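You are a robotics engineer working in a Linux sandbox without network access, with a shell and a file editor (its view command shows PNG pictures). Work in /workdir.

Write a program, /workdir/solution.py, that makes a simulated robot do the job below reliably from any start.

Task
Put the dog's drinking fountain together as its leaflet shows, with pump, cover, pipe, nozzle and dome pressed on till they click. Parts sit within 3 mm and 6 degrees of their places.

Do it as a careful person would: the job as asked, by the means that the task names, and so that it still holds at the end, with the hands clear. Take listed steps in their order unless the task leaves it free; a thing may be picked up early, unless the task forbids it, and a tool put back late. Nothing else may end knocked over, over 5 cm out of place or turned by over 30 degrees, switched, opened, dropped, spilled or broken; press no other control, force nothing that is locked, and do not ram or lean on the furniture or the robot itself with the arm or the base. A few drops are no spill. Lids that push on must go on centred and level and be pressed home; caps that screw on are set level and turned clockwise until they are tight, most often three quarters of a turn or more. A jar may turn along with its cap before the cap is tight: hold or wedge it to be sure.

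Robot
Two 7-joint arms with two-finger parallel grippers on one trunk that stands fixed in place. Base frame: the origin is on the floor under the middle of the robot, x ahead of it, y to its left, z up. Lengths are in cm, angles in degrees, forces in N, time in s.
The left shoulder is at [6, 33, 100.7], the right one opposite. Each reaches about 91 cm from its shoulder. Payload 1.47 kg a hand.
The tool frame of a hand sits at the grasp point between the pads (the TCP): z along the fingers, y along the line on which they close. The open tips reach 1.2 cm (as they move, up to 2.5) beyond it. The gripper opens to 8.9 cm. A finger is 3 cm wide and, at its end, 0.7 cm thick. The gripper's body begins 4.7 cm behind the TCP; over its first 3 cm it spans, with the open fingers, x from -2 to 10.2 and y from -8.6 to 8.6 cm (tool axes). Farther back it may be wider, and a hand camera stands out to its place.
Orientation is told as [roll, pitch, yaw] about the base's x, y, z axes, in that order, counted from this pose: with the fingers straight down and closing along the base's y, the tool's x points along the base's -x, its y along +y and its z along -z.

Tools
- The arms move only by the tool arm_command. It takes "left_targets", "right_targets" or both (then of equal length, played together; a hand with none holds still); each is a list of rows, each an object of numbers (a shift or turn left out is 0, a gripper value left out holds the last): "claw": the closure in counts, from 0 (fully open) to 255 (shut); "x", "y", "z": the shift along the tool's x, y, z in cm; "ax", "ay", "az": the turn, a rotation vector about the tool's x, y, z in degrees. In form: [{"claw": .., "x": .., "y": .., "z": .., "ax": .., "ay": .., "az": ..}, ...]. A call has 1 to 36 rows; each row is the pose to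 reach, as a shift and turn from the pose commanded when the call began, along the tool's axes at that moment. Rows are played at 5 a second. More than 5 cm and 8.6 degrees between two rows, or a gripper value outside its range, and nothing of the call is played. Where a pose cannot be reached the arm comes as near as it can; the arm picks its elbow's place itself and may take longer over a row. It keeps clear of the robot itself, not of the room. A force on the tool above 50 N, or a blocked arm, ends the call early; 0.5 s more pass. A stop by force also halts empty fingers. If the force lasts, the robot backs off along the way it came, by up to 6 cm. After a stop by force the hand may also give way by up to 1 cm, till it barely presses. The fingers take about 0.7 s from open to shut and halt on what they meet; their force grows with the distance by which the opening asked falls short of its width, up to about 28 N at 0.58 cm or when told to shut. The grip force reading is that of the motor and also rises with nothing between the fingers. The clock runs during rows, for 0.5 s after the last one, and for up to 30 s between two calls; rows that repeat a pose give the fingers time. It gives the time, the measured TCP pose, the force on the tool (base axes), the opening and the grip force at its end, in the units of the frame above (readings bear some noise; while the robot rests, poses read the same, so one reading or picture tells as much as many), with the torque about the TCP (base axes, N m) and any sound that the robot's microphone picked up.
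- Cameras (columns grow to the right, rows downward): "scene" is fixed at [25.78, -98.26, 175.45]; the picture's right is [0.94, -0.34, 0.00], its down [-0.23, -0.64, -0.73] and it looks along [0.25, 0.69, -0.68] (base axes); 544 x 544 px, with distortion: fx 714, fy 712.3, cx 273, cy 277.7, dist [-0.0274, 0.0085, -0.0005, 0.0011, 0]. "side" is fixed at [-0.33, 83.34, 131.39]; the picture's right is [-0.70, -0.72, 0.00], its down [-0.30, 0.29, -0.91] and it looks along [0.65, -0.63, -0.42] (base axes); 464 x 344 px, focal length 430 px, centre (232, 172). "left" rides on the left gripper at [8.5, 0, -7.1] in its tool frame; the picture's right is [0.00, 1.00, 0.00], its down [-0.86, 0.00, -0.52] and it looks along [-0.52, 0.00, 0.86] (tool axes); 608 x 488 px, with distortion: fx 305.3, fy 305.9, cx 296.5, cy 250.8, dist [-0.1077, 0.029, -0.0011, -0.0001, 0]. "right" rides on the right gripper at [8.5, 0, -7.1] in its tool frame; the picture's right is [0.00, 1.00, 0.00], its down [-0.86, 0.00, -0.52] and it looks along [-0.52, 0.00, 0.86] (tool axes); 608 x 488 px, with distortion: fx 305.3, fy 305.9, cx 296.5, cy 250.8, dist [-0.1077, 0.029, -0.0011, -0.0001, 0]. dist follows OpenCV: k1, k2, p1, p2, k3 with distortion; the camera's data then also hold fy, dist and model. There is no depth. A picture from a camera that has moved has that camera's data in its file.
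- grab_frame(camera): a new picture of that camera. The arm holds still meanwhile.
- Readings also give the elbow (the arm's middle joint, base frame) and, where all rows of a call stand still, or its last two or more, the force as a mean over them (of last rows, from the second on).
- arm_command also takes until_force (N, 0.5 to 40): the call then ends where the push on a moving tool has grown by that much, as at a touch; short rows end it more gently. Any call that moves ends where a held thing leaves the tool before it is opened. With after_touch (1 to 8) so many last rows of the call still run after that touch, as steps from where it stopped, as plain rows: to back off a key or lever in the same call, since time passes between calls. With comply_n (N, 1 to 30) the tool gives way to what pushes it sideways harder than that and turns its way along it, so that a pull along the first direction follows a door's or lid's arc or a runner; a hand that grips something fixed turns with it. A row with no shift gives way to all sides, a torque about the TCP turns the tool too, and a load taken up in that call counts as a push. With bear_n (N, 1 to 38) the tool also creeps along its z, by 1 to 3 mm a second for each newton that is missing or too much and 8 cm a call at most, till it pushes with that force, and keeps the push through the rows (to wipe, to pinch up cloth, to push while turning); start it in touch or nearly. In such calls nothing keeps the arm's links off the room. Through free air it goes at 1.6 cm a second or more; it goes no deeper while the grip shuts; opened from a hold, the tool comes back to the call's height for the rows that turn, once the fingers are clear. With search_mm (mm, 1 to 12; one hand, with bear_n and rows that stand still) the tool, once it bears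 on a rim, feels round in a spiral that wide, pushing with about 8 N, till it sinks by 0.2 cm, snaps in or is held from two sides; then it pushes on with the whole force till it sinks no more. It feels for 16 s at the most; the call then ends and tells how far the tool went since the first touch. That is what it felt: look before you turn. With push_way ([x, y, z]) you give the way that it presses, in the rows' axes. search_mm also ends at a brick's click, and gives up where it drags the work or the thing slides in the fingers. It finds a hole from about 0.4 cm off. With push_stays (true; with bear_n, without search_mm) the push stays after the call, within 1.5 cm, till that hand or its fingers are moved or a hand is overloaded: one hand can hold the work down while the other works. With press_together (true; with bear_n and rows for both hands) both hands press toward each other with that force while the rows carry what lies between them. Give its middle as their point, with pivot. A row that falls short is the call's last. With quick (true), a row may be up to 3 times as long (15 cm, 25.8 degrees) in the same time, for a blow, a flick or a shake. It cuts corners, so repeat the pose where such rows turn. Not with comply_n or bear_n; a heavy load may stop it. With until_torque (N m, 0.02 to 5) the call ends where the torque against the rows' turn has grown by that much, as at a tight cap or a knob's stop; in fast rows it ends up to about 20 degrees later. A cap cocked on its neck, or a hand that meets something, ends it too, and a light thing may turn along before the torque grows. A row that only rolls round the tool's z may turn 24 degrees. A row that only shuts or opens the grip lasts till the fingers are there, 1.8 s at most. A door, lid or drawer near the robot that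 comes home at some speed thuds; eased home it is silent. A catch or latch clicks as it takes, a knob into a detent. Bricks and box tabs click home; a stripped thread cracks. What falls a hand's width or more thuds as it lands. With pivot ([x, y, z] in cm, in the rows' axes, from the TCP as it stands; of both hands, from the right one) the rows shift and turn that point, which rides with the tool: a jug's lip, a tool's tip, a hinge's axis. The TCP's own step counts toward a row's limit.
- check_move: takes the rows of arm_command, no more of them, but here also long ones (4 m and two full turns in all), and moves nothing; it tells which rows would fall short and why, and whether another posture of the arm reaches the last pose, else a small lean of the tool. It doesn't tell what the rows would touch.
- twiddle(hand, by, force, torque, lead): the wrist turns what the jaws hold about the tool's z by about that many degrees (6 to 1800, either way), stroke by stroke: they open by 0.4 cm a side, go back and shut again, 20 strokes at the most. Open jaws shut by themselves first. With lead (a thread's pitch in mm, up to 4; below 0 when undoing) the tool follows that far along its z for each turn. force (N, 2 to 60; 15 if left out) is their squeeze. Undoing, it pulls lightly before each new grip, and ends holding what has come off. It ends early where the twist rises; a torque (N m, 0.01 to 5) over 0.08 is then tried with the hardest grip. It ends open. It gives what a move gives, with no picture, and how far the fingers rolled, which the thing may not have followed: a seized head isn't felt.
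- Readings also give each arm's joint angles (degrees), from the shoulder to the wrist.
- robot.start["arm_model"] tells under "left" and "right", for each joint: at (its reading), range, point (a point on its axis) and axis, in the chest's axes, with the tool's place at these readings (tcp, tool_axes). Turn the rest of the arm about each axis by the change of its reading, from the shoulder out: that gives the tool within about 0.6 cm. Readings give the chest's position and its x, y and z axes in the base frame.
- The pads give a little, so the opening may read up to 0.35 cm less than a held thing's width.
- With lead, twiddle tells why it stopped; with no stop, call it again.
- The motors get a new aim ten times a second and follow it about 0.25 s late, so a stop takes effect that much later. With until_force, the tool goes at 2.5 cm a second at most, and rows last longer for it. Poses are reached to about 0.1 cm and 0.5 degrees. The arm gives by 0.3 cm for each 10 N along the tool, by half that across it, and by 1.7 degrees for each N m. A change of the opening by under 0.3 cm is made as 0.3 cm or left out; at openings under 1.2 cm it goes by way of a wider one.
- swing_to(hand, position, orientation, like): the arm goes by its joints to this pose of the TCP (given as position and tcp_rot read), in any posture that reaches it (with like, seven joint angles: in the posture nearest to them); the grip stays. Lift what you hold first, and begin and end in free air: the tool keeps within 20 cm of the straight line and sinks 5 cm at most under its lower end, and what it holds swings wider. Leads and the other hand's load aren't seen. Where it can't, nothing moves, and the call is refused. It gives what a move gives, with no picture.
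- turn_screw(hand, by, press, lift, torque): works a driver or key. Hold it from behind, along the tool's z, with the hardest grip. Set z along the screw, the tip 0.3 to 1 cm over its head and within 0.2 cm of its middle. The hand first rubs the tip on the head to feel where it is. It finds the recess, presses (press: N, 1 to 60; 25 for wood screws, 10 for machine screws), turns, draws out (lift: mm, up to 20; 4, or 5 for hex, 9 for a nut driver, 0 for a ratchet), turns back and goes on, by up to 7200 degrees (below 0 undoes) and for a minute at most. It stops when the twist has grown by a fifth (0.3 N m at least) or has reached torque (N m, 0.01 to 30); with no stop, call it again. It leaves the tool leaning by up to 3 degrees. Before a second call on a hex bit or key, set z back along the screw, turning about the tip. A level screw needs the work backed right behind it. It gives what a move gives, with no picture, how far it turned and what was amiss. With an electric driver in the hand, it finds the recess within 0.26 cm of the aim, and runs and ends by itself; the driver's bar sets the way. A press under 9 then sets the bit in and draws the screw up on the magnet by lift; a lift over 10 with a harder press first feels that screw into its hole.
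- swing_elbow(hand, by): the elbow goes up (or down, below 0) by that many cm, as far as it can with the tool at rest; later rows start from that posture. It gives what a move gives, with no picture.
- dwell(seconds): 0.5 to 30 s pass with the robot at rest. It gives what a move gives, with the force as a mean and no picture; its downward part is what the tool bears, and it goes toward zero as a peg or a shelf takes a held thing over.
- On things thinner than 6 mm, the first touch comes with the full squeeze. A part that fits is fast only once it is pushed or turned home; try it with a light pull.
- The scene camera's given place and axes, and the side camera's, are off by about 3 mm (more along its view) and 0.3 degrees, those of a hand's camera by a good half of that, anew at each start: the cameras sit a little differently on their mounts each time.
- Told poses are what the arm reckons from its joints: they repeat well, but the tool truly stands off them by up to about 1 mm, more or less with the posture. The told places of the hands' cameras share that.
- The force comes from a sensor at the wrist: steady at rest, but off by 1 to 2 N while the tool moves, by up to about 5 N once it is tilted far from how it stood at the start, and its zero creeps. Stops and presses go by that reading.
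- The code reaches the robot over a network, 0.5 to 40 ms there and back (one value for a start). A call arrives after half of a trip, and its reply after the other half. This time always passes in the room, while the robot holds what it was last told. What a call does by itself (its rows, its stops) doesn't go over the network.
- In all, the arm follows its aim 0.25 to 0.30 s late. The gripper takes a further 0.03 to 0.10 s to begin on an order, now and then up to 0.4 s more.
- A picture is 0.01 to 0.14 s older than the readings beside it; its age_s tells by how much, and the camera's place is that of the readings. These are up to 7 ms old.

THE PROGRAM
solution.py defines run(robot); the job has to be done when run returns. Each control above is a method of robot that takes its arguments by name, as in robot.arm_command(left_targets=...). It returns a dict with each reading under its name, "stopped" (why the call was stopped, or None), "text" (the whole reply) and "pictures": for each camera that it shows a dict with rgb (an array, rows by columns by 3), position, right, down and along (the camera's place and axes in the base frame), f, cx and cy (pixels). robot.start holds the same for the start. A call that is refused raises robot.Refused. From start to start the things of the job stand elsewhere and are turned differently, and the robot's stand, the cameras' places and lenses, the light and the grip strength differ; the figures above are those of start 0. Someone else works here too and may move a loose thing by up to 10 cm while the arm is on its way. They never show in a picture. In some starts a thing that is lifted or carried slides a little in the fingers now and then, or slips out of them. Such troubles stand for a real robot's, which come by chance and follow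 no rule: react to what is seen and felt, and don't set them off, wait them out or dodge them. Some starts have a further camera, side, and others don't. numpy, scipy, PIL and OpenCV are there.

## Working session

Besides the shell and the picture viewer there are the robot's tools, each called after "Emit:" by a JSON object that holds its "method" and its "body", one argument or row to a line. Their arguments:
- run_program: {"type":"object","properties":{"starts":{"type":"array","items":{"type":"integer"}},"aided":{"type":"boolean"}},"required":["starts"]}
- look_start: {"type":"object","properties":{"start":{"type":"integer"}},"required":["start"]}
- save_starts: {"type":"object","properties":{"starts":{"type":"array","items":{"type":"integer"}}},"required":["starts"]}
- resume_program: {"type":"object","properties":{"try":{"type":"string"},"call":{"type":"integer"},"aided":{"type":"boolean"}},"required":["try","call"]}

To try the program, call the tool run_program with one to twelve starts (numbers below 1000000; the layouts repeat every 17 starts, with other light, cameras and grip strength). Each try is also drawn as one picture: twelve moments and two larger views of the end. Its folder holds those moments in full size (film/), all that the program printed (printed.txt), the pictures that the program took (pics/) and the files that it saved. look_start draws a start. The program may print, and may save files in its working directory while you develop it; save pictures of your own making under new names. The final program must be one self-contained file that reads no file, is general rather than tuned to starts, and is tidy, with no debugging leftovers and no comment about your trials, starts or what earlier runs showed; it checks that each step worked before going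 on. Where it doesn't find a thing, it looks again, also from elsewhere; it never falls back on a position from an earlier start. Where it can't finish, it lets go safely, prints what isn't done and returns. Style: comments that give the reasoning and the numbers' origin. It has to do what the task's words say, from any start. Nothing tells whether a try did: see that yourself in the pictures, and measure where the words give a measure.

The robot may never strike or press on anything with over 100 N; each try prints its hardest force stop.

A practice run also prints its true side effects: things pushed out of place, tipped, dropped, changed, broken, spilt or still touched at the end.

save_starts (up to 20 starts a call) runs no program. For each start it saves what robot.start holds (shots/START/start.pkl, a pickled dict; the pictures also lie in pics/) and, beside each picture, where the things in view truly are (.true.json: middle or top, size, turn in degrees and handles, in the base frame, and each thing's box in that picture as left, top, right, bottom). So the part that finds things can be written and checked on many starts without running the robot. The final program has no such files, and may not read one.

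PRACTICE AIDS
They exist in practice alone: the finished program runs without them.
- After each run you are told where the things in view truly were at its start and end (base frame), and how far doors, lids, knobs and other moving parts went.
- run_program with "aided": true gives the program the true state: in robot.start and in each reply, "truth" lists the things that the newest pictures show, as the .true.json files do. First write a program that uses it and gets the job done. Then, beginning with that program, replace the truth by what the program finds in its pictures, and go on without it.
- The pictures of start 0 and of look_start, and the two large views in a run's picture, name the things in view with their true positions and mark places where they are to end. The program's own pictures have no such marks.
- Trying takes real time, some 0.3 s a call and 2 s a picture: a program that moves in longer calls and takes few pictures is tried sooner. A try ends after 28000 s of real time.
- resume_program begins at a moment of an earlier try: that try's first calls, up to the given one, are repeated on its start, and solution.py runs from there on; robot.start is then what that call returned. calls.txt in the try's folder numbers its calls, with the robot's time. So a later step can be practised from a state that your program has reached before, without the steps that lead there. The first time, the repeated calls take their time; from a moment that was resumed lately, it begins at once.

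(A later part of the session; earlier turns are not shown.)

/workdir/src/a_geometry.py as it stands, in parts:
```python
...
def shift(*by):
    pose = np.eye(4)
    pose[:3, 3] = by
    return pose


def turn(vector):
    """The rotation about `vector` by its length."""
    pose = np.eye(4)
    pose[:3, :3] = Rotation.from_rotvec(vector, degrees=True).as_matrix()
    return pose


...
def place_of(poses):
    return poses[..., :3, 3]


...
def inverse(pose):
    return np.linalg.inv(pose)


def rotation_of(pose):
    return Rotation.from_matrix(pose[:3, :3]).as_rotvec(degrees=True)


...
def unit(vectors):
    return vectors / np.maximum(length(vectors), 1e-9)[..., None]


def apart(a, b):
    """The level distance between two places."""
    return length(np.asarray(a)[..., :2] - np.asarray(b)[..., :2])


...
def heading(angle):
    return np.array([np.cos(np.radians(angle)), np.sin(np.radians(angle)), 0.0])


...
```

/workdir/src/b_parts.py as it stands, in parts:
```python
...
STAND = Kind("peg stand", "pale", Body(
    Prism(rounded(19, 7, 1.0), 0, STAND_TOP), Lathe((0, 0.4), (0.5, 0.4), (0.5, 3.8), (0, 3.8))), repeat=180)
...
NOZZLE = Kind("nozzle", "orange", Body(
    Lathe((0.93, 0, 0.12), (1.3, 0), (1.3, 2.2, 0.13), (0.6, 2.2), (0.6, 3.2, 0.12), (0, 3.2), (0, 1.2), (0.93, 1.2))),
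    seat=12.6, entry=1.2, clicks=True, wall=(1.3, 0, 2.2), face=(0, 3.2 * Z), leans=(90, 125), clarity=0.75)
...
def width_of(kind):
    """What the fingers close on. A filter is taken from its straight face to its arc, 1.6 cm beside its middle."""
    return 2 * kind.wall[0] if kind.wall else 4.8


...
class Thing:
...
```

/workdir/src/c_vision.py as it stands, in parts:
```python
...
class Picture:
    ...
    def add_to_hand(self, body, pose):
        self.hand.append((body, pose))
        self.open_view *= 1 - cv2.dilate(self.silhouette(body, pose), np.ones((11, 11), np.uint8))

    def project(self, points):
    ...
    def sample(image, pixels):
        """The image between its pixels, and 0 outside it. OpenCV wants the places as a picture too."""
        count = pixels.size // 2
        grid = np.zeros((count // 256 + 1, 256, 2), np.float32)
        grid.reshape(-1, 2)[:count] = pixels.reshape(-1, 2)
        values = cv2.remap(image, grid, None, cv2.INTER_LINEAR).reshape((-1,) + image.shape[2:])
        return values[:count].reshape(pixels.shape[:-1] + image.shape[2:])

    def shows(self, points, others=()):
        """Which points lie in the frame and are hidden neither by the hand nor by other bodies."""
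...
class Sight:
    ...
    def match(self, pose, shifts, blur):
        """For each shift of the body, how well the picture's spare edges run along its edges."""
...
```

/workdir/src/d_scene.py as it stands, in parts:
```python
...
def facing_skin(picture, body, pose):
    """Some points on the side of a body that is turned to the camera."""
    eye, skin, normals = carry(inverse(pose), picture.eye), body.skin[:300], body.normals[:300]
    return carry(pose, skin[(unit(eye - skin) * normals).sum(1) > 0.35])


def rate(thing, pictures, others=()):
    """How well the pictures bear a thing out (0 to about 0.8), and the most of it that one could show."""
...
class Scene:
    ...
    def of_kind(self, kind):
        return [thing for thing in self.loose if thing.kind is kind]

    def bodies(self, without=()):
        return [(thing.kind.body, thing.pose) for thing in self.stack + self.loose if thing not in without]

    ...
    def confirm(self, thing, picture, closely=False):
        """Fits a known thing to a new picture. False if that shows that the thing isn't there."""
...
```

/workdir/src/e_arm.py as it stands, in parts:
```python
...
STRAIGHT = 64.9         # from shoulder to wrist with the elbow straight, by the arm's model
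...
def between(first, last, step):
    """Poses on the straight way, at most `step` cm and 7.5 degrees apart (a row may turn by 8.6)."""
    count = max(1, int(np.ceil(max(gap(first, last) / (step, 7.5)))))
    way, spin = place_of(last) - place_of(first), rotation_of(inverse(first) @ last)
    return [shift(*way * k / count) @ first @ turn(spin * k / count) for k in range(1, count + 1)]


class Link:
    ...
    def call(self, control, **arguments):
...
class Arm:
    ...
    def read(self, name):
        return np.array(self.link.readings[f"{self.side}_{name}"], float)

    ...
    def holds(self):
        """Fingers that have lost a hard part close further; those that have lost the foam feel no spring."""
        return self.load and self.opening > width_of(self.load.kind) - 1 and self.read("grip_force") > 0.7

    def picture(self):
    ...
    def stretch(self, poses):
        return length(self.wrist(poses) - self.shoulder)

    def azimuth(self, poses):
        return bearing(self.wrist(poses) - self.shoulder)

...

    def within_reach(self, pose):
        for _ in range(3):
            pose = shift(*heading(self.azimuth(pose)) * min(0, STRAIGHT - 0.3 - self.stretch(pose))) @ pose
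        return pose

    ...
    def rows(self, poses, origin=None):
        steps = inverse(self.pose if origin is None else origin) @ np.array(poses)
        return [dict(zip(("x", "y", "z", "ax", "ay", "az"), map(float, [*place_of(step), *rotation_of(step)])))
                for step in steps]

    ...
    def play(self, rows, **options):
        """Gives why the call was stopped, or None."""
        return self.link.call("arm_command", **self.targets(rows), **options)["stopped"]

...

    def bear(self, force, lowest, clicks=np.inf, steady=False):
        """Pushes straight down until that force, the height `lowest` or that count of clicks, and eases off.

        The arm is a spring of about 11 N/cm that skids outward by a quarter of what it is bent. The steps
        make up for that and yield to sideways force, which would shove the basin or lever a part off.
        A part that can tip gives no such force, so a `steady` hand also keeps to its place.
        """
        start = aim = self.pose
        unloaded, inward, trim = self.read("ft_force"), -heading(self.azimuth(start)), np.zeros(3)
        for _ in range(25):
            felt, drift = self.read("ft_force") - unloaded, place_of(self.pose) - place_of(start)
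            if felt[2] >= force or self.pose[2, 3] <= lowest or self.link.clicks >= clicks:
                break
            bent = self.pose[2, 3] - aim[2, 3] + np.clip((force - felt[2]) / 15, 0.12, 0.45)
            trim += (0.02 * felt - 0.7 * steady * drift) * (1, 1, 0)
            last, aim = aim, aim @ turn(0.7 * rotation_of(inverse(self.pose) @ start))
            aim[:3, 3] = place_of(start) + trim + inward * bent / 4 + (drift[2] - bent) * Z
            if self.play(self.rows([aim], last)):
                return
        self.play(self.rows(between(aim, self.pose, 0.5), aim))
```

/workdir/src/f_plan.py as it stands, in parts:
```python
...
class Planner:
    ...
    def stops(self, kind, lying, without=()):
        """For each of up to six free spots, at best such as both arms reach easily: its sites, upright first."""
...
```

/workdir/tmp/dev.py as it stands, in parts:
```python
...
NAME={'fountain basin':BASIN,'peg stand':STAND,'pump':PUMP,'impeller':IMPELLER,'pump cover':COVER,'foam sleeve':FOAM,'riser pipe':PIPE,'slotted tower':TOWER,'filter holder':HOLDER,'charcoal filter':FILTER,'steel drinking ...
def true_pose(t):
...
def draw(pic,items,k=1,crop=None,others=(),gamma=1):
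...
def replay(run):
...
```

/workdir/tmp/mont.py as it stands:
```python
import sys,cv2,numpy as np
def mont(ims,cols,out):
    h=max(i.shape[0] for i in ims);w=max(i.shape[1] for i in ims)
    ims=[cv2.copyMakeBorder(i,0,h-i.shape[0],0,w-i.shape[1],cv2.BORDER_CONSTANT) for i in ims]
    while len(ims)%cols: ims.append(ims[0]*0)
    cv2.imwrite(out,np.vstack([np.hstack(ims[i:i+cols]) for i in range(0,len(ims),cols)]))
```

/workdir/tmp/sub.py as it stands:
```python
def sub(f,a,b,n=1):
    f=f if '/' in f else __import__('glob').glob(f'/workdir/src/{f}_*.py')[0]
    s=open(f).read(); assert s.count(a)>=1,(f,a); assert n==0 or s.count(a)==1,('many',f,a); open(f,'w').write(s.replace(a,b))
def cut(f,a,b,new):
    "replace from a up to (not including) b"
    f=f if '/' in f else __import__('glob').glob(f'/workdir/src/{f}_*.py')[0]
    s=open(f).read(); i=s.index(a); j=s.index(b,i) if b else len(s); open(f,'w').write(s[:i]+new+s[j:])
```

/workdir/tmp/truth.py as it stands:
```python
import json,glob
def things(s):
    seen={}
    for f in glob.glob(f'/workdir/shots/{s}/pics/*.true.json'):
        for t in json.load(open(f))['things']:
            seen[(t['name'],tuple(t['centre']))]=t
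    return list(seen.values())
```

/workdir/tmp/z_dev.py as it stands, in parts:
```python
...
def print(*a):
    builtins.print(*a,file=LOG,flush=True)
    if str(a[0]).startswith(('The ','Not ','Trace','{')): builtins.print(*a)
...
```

```bash
cd /workdir; cat > tmp/t34.py <<'E'
from dev import *
out=[]
for run in sys.argv[1:]:
    get=replay(run)
    for n in range(8,len(get.L)+1):
        p,sc,load,T=get(n)
        if load: p.add_to_hand(load.kind.body,p.tool@load.pose)
        for th in sc.loose+sc.stack[:1]:
            if apart(th.middle,place_of(p.tool))>22+th.kind.body.radius: continue
            c=[t for t in T if NAME.get(t['name']) is th.kind]
            d=min([apart(t['centre'],th.middle) for t in c],default=-1)
            others=sc.bodies([th]+sc.of_kind(STAND))
            skin=facing_skin(p,th.kind.body,th.pose); px=p.project(skin[p.shows(skin,others)])
            seen=p.sample(p.open_view,px).sum()
            if seen<8: continue
            out.append((run,n,th.kind.name,d,seen/len(skin),p.sample(p.colours['table'],px).sum()/seen,p.sample(p.colours[th.kind.colour],px).sum()/seen))
pickle.dump(out,open(f'tmp/t34_{sys.argv[1]}.pkl','wb'))
E
(python3 tmp/t34.py 017_start{18,19,23,26,32,31} & python3 tmp/t34.py 018_start{16,8,10,5,7,0,2,3} 017_start24; wait) 2>&1 | tail -5
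python3 - <<'E'
import pickle,glob,numpy as np
o=sum([pickle.load(open(f,'rb')) for f in glob.glob('/workdir/tmp/t34_*.pkl')],[])
for k in sorted({r[2] for r in o}):
    a=np.array([r[3:] for r in o if r[2]==k and 0<=r[3]<1.5 and r[4]>0.4])
    print(k,len(a),'table',np.percentile(a[:,2],[50,90,99,100]).round(2),'paint',np.percentile(a[:,3],[0,1,10,50]).round(2))
for r in o:
    if r[3]>1.5: print(r[:3],np.round(r[3:],2))
E
```

```text
basin 213 table [0.   0.   0.01 0.01] paint [0.69 0.73 0.87 0.96]
charcoal filter 183 table [0.   0.04 0.09 0.12] paint [0.52 0.8  0.91 0.98]
dome 87 table [0.   0.   0.03 0.08] paint [0.38 0.41 0.92 1.  ]
filter holder 54 table [0. 0. 0. 0.] paint [0.88 0.9  0.93 0.99]
foam sleeve 37 table [0.   0.   0.02 0.02] paint [0.85 0.85 0.88 0.96]
impeller 46 table [0.   0.   0.04 0.05] paint [0.53 0.56 0.63 0.87]
nozzle 118 table [0.   0.05 0.26 0.28] paint [0.29 0.32 0.86 0.97]
peg stand 156 table [0.   0.04 0.07 0.1 ] paint [0.48 0.78 0.9  0.96]
pump 28 table [0.   0.01 0.03 0.04] paint [0.   0.26 0.96 1.  ]
pump cover 43 table [0. 0. 0. 0.] paint [0.82 0.82 0.84 0.91]
riser pipe 45 table [0.   0.01 0.06 0.06] paint [0.63 0.66 0.74 0.87]
slotted tower 101 table [0.   0.   0.01 0.07] paint [0.4  0.45 0.59 0.81]
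steel plate 74 table [0.01 0.04 0.09 0.12] paint [0.81 0.81 0.87 0.92]
('018_start16', 8, 'basin') [9.42 0.21 0.   0.91]
('018_start16', 9, 'basin') [9.42 0.38 0.1  0.86]
('018_start16', 10, 'basin') [9.42 0.18 0.   0.85]
('018_start10', 16, 'impeller') [10.27  1.    0.    0.86]
('018_start10', 17, 'impeller') [9.41 1.   0.01 0.92]
('018_start10', 20, 'impeller') [9.38 1.   0.48 0.47]
('017_start18', 13, 'impeller') [8. 1. 1. 0.]
('017_start23', 17, 'pump cover') [8.03 1.   1.   0.  ]
('017_start26', 12, 'slotted tower') [8.18 0.93 1.   0.  ]
('017_start32', 9, 'pump') [6.39 1.   1.   0.  ]
```

```bash
cd /workdir; cp -r src tmp/src_ctx6; cat > tmp/ed.py <<'E'
from sub import *
# ---- arm
cut('e','    def bear(self',None,'''    def bend(self, by):
        """How far beyond a touch the arm has to aim in order to push straight down.

        It is a spring of about 11 N/cm that skids outward by a sixth of what it is bent.
        """
        return -by * (Z + heading(self.azimuth(self.pose)) / 6)

    def relax(self, aim):
        """Takes the aim back to where the hand is, along the line on which the arm is bent."""
        self.play(self.rows(between(aim, self.pose, 0.5), aim))

    def bear(self, force, lowest, clicks=np.inf, steady=False):
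        """Pushes straight down until that force, the height `lowest` or that count of clicks, and eases off.

        The steps yield to sideways force, which would shove the basin or lever a part off.
        A part that can tip gives no such force, so a `steady` hand also keeps to its place.
        """
        start = aim = self.pose
        unloaded, trim = self.read("ft_force"), np.zeros(3)
        for _ in range(25):
            felt, drift = self.read("ft_force") - unloaded, place_of(self.pose) - place_of(start)
            if felt[2] >= force or self.pose[2, 3] <= lowest or self.link.clicks >= clicks:
                break
            bent = place_of(aim) - place_of(self.pose)
            if bent[2] < -2.6:
                # At 3 cm the arm would count as blocked. The robot's own press goes on, up to its 38 N.
                if self.play([{"z": 0}] * 10, bear_n=38, push_way=(unit(bent) @ aim[:3, :3]).tolist()):
                    return
                aim[:3, 3] = place_of(self.pose) + bent * (self.read("ft_force") - unloaded)[2] / felt[2]
                break
            trim += (0.02 * felt - 0.7 * steady * drift) * (1, 1, 0)
            last, aim = aim, aim @ turn(0.7 * rotation_of(inverse(self.pose) @ start))
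            aim[:3, 3] = place_of(start) + trim + drift[2] * Z + self.bend(
                np.clip((force - felt[2]) / 15, 0.12, 0.45) - bent[2])
            if self.play(self.rows([aim], last)):
                return
        self.relax(aim)

    def rock(self, centre):
        """Pushes down with about 14 N while it wobbles three times round a point, by 3 degrees."""
        leans = [0 * Z] * 2 + [3 * heading(angle) for angle in range(0, 1080, 45)] + [0 * Z] * 3
        way = [shift(*centre + self.bend(1.3)) @ turn(lean) @ shift(*-centre) @ self.pose for lean in leans]
        if not self.play(self.rows(way)):
            self.relax(way[-1])

    def unwind(self):
        """Takes the usual posture, elbow up and wrist ahead, without moving the hand in the end."""
        self.link.call("swing_to", hand=self.side, position=self.read("position").tolist(),
                       orientation=self.read("tcp_rot").tolist(), like=[-30, 10, 0, 120, 0, 70, 0])
''')
sub('e','''        return self.load and self.opening > width_of(self.load.kind) - 1 and self.read("grip_force") > 0.7
''','''        return self.load and self.opening > width_of(self.load.kind) - 1.2 and self.read("grip_force") > 0.7

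    @property
    def is_wound_up(self):
        """The arm picks its own elbow, and after wide moves it can be left with its joints near their stops."""
        return np.abs(self.read("joint angles")[[0, 2, 4]]).max() > 105
''')
sub('e','''    def within_reach(self, pose):
        for _ in range(3):
            pose = shift(*heading(self.azimuth(pose)) * min(0, STRAIGHT - 0.3 - self.stretch(pose))) @ pose''',
'''    def within_reach(self, pose, margin=0.3):
        for _ in range(3):
            pose = shift(*heading(self.azimuth(pose)) * min(0, STRAIGHT - margin - self.stretch(pose))) @ pose''')
E
(cd tmp; python3 ed.py); cat tmp/t8.py
```

```text
from dev import *
import time
MM=pickle.load(open('tmp/mounts.pkl','rb'))
ims=[]
for s in map(int,sys.argv[1:]):
    D=pickle.load(open(f'runs/010_start{s}/shots.pkl','rb')); P=[]; t0=time.time()
    for h in ('left','right'):
        ds=[d for d in D if d['hand']==h and d['tag']=='survey']
        m=np.median([mount_error(spic(d)) for d in ds],0); ps=[spic(d,m) for d in ds]; tab=table_colour(ps,74)
        for p in ps: p.sort_colours(tab)
        P+=ps
    sc=Scene(74.); sc.map_table(P); T=[t for d in D if d['tag']=='survey' for t in d['truth']]; o=''
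    for k in (BASIN,HOLDER,PLATE,STAND,FILTER,FILTER,TOWER,PIPE,FOAM,DOME,COVER,NOZZLE,PUMP,IMPELLER):
        t1=time.time()
        th=sc.search(k,P)
        if th is None: o+=f' {k.name[:6]} NONE;'; continue
        e=min((length(carry(true_pose(t),k.body.middle)-th.middle),angle_between(true_pose(t)[:3,2],th.axis)) for t in T if NAME.get(t['name']) is k)
        o+=f' {k.name.split()[-1][:4]} {th.score:.2f}'+(f' e{e[0]:.1f}' if e[0]>.6 else '')+(f' a{e[1]:.0f}' if e[1]>5 else '')+(f' t{time.time()-t1:.0f}' if time.time()-t1>5 else '')+';'
    for k in (IMPELLER,):
        import dev; dev.FOUND=.2; th=sc.search(k,P); dev.FOUND=.3
        if th: sc.loose.remove(th); o+=f' FALSE {k.name} {th.score:.2f} {lean_of(th):.0f} {th.middle[:2].round()}' if th.score>.25 else ''
    print(s,round(time.time()-t0),o)
    im=np.dstack([sc.bare*120,sc.top()*80,sc.foreign()*255]).astype(np.uint8)[::-1,::-1]; ims.append(np.ascontiguousarray(im[::2,::2]))
mont(ims,5,'tmp/o.png')
```

```bash
cd /workdir; cat runs/01[78]*/log.txt | python3 -c "
import sys,re,numpy as np,collections
D=collections.defaultdict(list)
for l in sys.stdin:
    m=re.match(r'  confirm (.*) (True|False) (\S+) \[.*\] lean(\d+) e\[(.*)\] a(\S+)',l)
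    if m: D[m[1]].append((float(m[3]),*np.array(m[5].split(),float)))
for k,v in D.items():
    v=np.array(v); v=v[np.hypot(v[:,1],v[:,2])<2]; print(k,len(v),np.sort(v[:,0])[:8],'med',np.median(v[:,0]),'xy',np.sort(np.hypot(v[:,1],v[:,2]))[-4:].round(2))
"; grep -h "FEEL" -m1 runs/01[78]*/log.txt | cut -c1-14 | tr '\n' ' '; grep -h -o "level [0-9.]*" runs/01[78]*/log.txt | cut -c7-11 | tr '\n' ' '; sed -n 20,30p runs/018_start8/log.txt | cut -c1-130;  sed -n 127,146p runs/018_start8/log.txt | cut -c1-130
```

```text
pump 47 [0.57 0.57 0.59 0.6  0.61 0.62 0.64 0.65] med 0.68 xy [0.15 0.19 0.2  0.2 ]
impeller 24 [0.61 0.67 0.69 0.72 0.72 0.73 0.75 0.76] med 0.815 xy [0.14 0.18 0.26 0.27]
pump cover 43 [0.67 0.7  0.71 0.72 0.72 0.73 0.73 0.74] med 0.77 xy [0.14 0.14 0.15 0.17]
foam sleeve 24 [0.59 0.59 0.61 0.63 0.63 0.63 0.63 0.65] med 0.665 xy [0.13 0.15 0.18 0.18]
riser pipe 40 [0.69 0.7  0.7  0.74 0.74 0.75 0.75 0.75] med 0.78 xy [0.14 0.15 0.16 0.17]
slotted tower 18 [0.65 0.66 0.67 0.67 0.68 0.69 0.7  0.71] med 0.715 xy [0.14 0.15 0.21 0.32]
filter holder 19 [0.61 0.63 0.64 0.66 0.67 0.67 0.68 0.71] med 0.72 xy [0.15 0.16 0.19 0.19]
charcoal filter 52 [0.44 0.45 0.48 0.49 0.49 0.49 0.49 0.5 ] med 0.58 xy [0.24 0.26 0.27 0.29]
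steel plate 20 [0.59 0.6  0.61 0.61 0.61 0.61 0.63 0.63] med 0.635 xy [0.13 0.17 0.21 0.21]
nozzle 44 [0.19 0.22 0.27 0.33 0.35 0.35 0.36 0.38] med 0.435 xy [0.32 0.33 0.34 0.63]
dome 28 [0.17 0.22 0.4  0.52 0.75 0.78 0.8  0.82] med 0.85 xy [0.16 0.18 0.41 0.6 ]
peg stand 2 [0.12 0.28] med 0.2 xy [0.63 1.14]
  FEEL 0.04 cl   FEEL 0.08 cl   FEEL 0.02 cl   FEEL 0.03 cl   FEEL 0.02 cl   FEEL 0.00 cl   FEEL 0.04 cl   FEEL -0.01 c   FEEL -0.06 c   FEEL 0.05 cl   FEEL -0.07 c   FEEL 0.04 cl   FEEL 0.03 cl   FEEL 0.05 cl   FEEL 0.05 cl   FEEL -0.03 c   FEEL 0.07 cl   FEEL 0.04 cl   FEEL 0.02 cl   FEEL 0.09 cl   FEEL 0.10 cl   FEEL 0.07 cl   FEEL 0.12 cl   FEEL 0.18 cl 74.04 74.08 74.02 74.03 74.02 74.00 74.04 73.99 73.94 74.05 73.93 74.04 74.03 74.05 74.05 73.97 74.07 74.04 74.02 74.09 74.10 74.07 74.12 74.18   search impeller: none cpu15
 pic7 left t72 [62.07 25.03 89.94] tilt39 az0 w8.88
  search impeller: 0.45 [69.2  24.91 75.25] lean0 e[ 0.    0.11 -0.05] a0.0 cpu4
   lower free=True off[-0.01  0.06  0.01] q[ 24.  60.  33.  69. -38.  45.  18.]
   sink free=False off[0.08 0.02 2.18]
     nudge d[-0.02  0.    0.  ] r0.2 F[ 1.3 -1.2  1.9] c[-0.04  0.04 -0.2 ]
     nudge d[-0.02 -0.01  0.  ] r0.1 F[-1.   1.4  4.1] c[-0.02  0.03 -0.32]
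     nudge d[-0.03  0.    0.  ] r0.0 F[ 0.3 -0.4  0.1] c[-0.02 -0.01  0.  ]
  FEEL 0.18 clicks=0 t92
ROUTE pump right [ 55.77 -28.01  77.97] tilt0 az0 -> seat
 pic8 right t104 [ 55.78 -27.93  86.24] tilt0 az0 w8.88
  confirm nozzle True 0.39 [47.98  1.88 75.47] lean90 e[-0.02 -0.32  0.17] a0.5
   lower free=True off[-0.11  0.02 -0.03] q[ 24.  38.  33. 102. -58.  78. -36.]
 pic21 left t257 [47.79  1.76 80.35] tilt40 az-121 w4.09
  confirm peg stand False 0.28 [52.07 24.27 76.08] lean0 e[ 0.07 -0.63  0.18] a0.0 y-1.0
  confirm nozzle True 0.27 [47.95  2.02 75.47] lean90 e[-0.05 -0.18  0.17] a1.4
  search peg stand: none cpu3
The nozzle: the peg stand is no longer where it was.
 pic22 left t268 [44.93 24.28 88.11] tilt39 az0 w8.79
  search peg stand: 0.62 [52.02 24.89 76.08] lean0 e[ 0.02 -0.01  0.18] a0.0 y0.1
ROUTE nozzle left [47.87  1.87 77.12] tilt40 az-120 -> seat cpu5
 pic23 left t279 [47.85  1.91 87.66] tilt40 az-120 w8.79
  confirm nozzle True 0.39 [47.97  1.86 75.48] lean90 e[-0.03 -0.34  0.18] a0.1
   lower free=True off[-0.01  0.01  0.01] q[ 25.  38.  32. 101. -57.  78. -37.]
 pic24 left t285 [47.87  1.73 80.38] tilt40 az-121 w4.09
  confirm nozzle True 0.36 [47.94  1.95 75.48] lean90 e[-0.06 -0.25  0.18] a1.2
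  confirm peg stand False 0.12 [52.06 23.76 76.08] lean0 e[ 0.06 -1.14  0.18] a0.0 y-0.4
  search peg stand: none
The nozzle: the peg stand is no longer where it was.
Not done: the nozzle could not be fitted.
SWING left [-23.5 -33.1  -7.  128.2  -3.7  84.6   1. ] [ 134.1   33.3 -170.7  128.2    5.1   84.8   -8.6] 4.8 None
```

```bash
cd /workdir; grep -H "confirm nozzle\|ROUTE nozzle" runs/018*/log.txt | cut -c9-120 | head -50; cat > tmp/t35.py <<'E'
from dev import *
ims=[]
for run,n in (('018_start8',23),('018_start8',24),('018_start0',21),('018_start0',22)):
    get=replay(run); p,sc,l,T=get(n); t=[t for t in T if t['name']=='nozzle'][0]; th=sc.of_kind(NOZZLE)
    if not th: continue
    th=th[0]; P=true_pose(t); sc.confirm(th,p,True)
    print(run,n,rate(Thing(NOZZLE,P),[p]),rate(th,[p]),th.middle-t['centre'],t['size'],t['tilt'])
    ims+=[draw(p,[],4,(th.middle,200)),draw(p,[(NOZZLE.body,P)],4,(th.middle,200)),draw(p,[(NOZZLE.body,th.pose)],4,(th.middle,200))]
mont(ims,3,'tmp/o.png')
E
python3 tmp/t35.py
```

```text
_start0/log.txt:ROUTE nozzle left [60.76  5.58 76.97] tilt40 az-100 -> seat cpu5
_start0/log.txt:  confirm nozzle True 0.55 [60.85  5.77 75.33] lean90 e[0.05 0.07 0.03] a0.6
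_start0/log.txt:  confirm nozzle True 0.44 [60.88  6.02 75.33] lean90 e[0.08 0.32 0.03] a0.2
_start10/log.txt:ROUTE nozzle left [51.84 35.19 78.21] tilt33 az-89 -> seat cpu5
_start10/log.txt:  confirm nozzle True 0.59 [52.64 35.82 76.14] lean90 e[ 0.14 -0.08  0.04] a86.2
_start10/log.txt:ROUTE nozzle left [52.62 35.66 77.79] tilt40 az-98 -> seat cpu3
_start10/log.txt:  confirm nozzle True 0.45 [52.65 35.77 76.15] lean90 e[ 0.15 -0.13  0.05] a86.0
_start10/log.txt:  confirm nozzle True 0.22 [52.6  35.74 76.15] lean90 e[ 0.1  -0.16  0.05] a86.3
_start15/log.txt:ROUTE nozzle left [57.26 32.1  77.24] tilt0 az-2 -> [58.11 -9.2  75.27] cpu4
_start15/log.txt:  confirm nozzle True 0.53 [58.09 32.06 75.27] lean90 e[-0.01 -0.04 -0.03] a0.8
_start15/log.txt:  confirm nozzle True 0.51 [58.04 32.07 75.27] lean90 e[-0.06 -0.03 -0.03] a0.5
_start15/log.txt:ROUTE nozzle right [ 59.49 -10.    76.91] tilt30 az-30 -> seat cpu5
_start15/log.txt:  confirm nozzle True 0.57 [59.61 -9.83 75.26] lean90 e[-0.19 -0.03 -0.04] a89.8
_start15/log.txt:  confirm nozzle True 0.53 [59.51 -9.76 75.27] lean90 e[-0.29  0.04 -0.03] a88.8
_start2/log.txt:ROUTE nozzle left [61.93 26.69 76.93] tilt50 az-11 -> seat cpu5
_start2/log.txt:  confirm nozzle True 0.40 [62.22 26.61 75.34] lean90 e[0.02 0.01 0.04] a0.5
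_start2/log.txt:  confirm nozzle True 0.35 [62.23 26.62 75.34] lean90 e[0.03 0.02 0.04] a1.0
_start3/log.txt:ROUTE nozzle left [53.65 44.51 77.03] tilt40 az18 -> seat cpu5
_start3/log.txt:  confirm nozzle True 0.61 [53.41 44.41 75.39] lean90 e[-0.09  0.01  0.09] a0.4
_start3/log.txt:  confirm nozzle True 0.48 [53.58 44.48 75.39] lean90 e[0.08 0.08 0.09] a0.4
_start30/log.txt:ROUTE nozzle left [ 47.65 -12.94  77.04] tilt40 az-85 -> seat cpu5
_start30/log.txt:  confirm nozzle True 0.42 [ 47.68 -13.16  75.4 ] lean90 e[ 0.08 -0.16  0.1 ] a0.1
_start30/log.txt:  confirm nozzle True 0.39 [ 47.65 -13.13  75.4 ] lean90 e[ 0.05 -0.13  0.1 ] a0.2
_start8/log.txt:ROUTE nozzle left [47.8   2.13 77.13] tilt40 az-123 -> seat cpu5
_start8/log.txt:  confirm nozzle True 0.39 [47.98  1.88 75.47] lean90 e[-0.02 -0.32  0.17] a0.5
_start8/log.txt:  confirm nozzle True 0.27 [47.95  2.02 75.47] lean90 e[-0.05 -0.18  0.17] a1.4
_start8/log.txt:ROUTE nozzle left [47.87  1.87 77.12] tilt40 az-120 -> seat cpu5
_start8/log.txt:  confirm nozzle True 0.39 [47.97  1.86 75.48] lean90 e[-0.03 -0.34  0.18] a0.1
_start8/log.txt:  confirm nozzle True 0.36 [47.94  1.95 75.48] lean90 e[-0.06 -0.25  0.18] a1.2
018_start8 23 (np.float64(0.34969683606039736), np.float64(1.0)) (np.float64(0.7676599590608676), np.float64(1.0)) [-0.03 -0.34  0.18] [2.6, 2.6, 3.2] 90
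018_start8 24 (np.float64(0.5440514693361762), np.float64(1.0)) (np.float64(0.5885923427501144), np.float64(1.0)) [-0.06 -0.25  0.18] [2.6, 2.6, 3.2] 90
018_start0 21 (np.float64(0.4912184597743825), np.float64(1.0)) (np.float64(0.7638781980255485), np.float64(1.0)) [0.08 0.32 0.03] [2.6, 2.6, 3.2] 90
```

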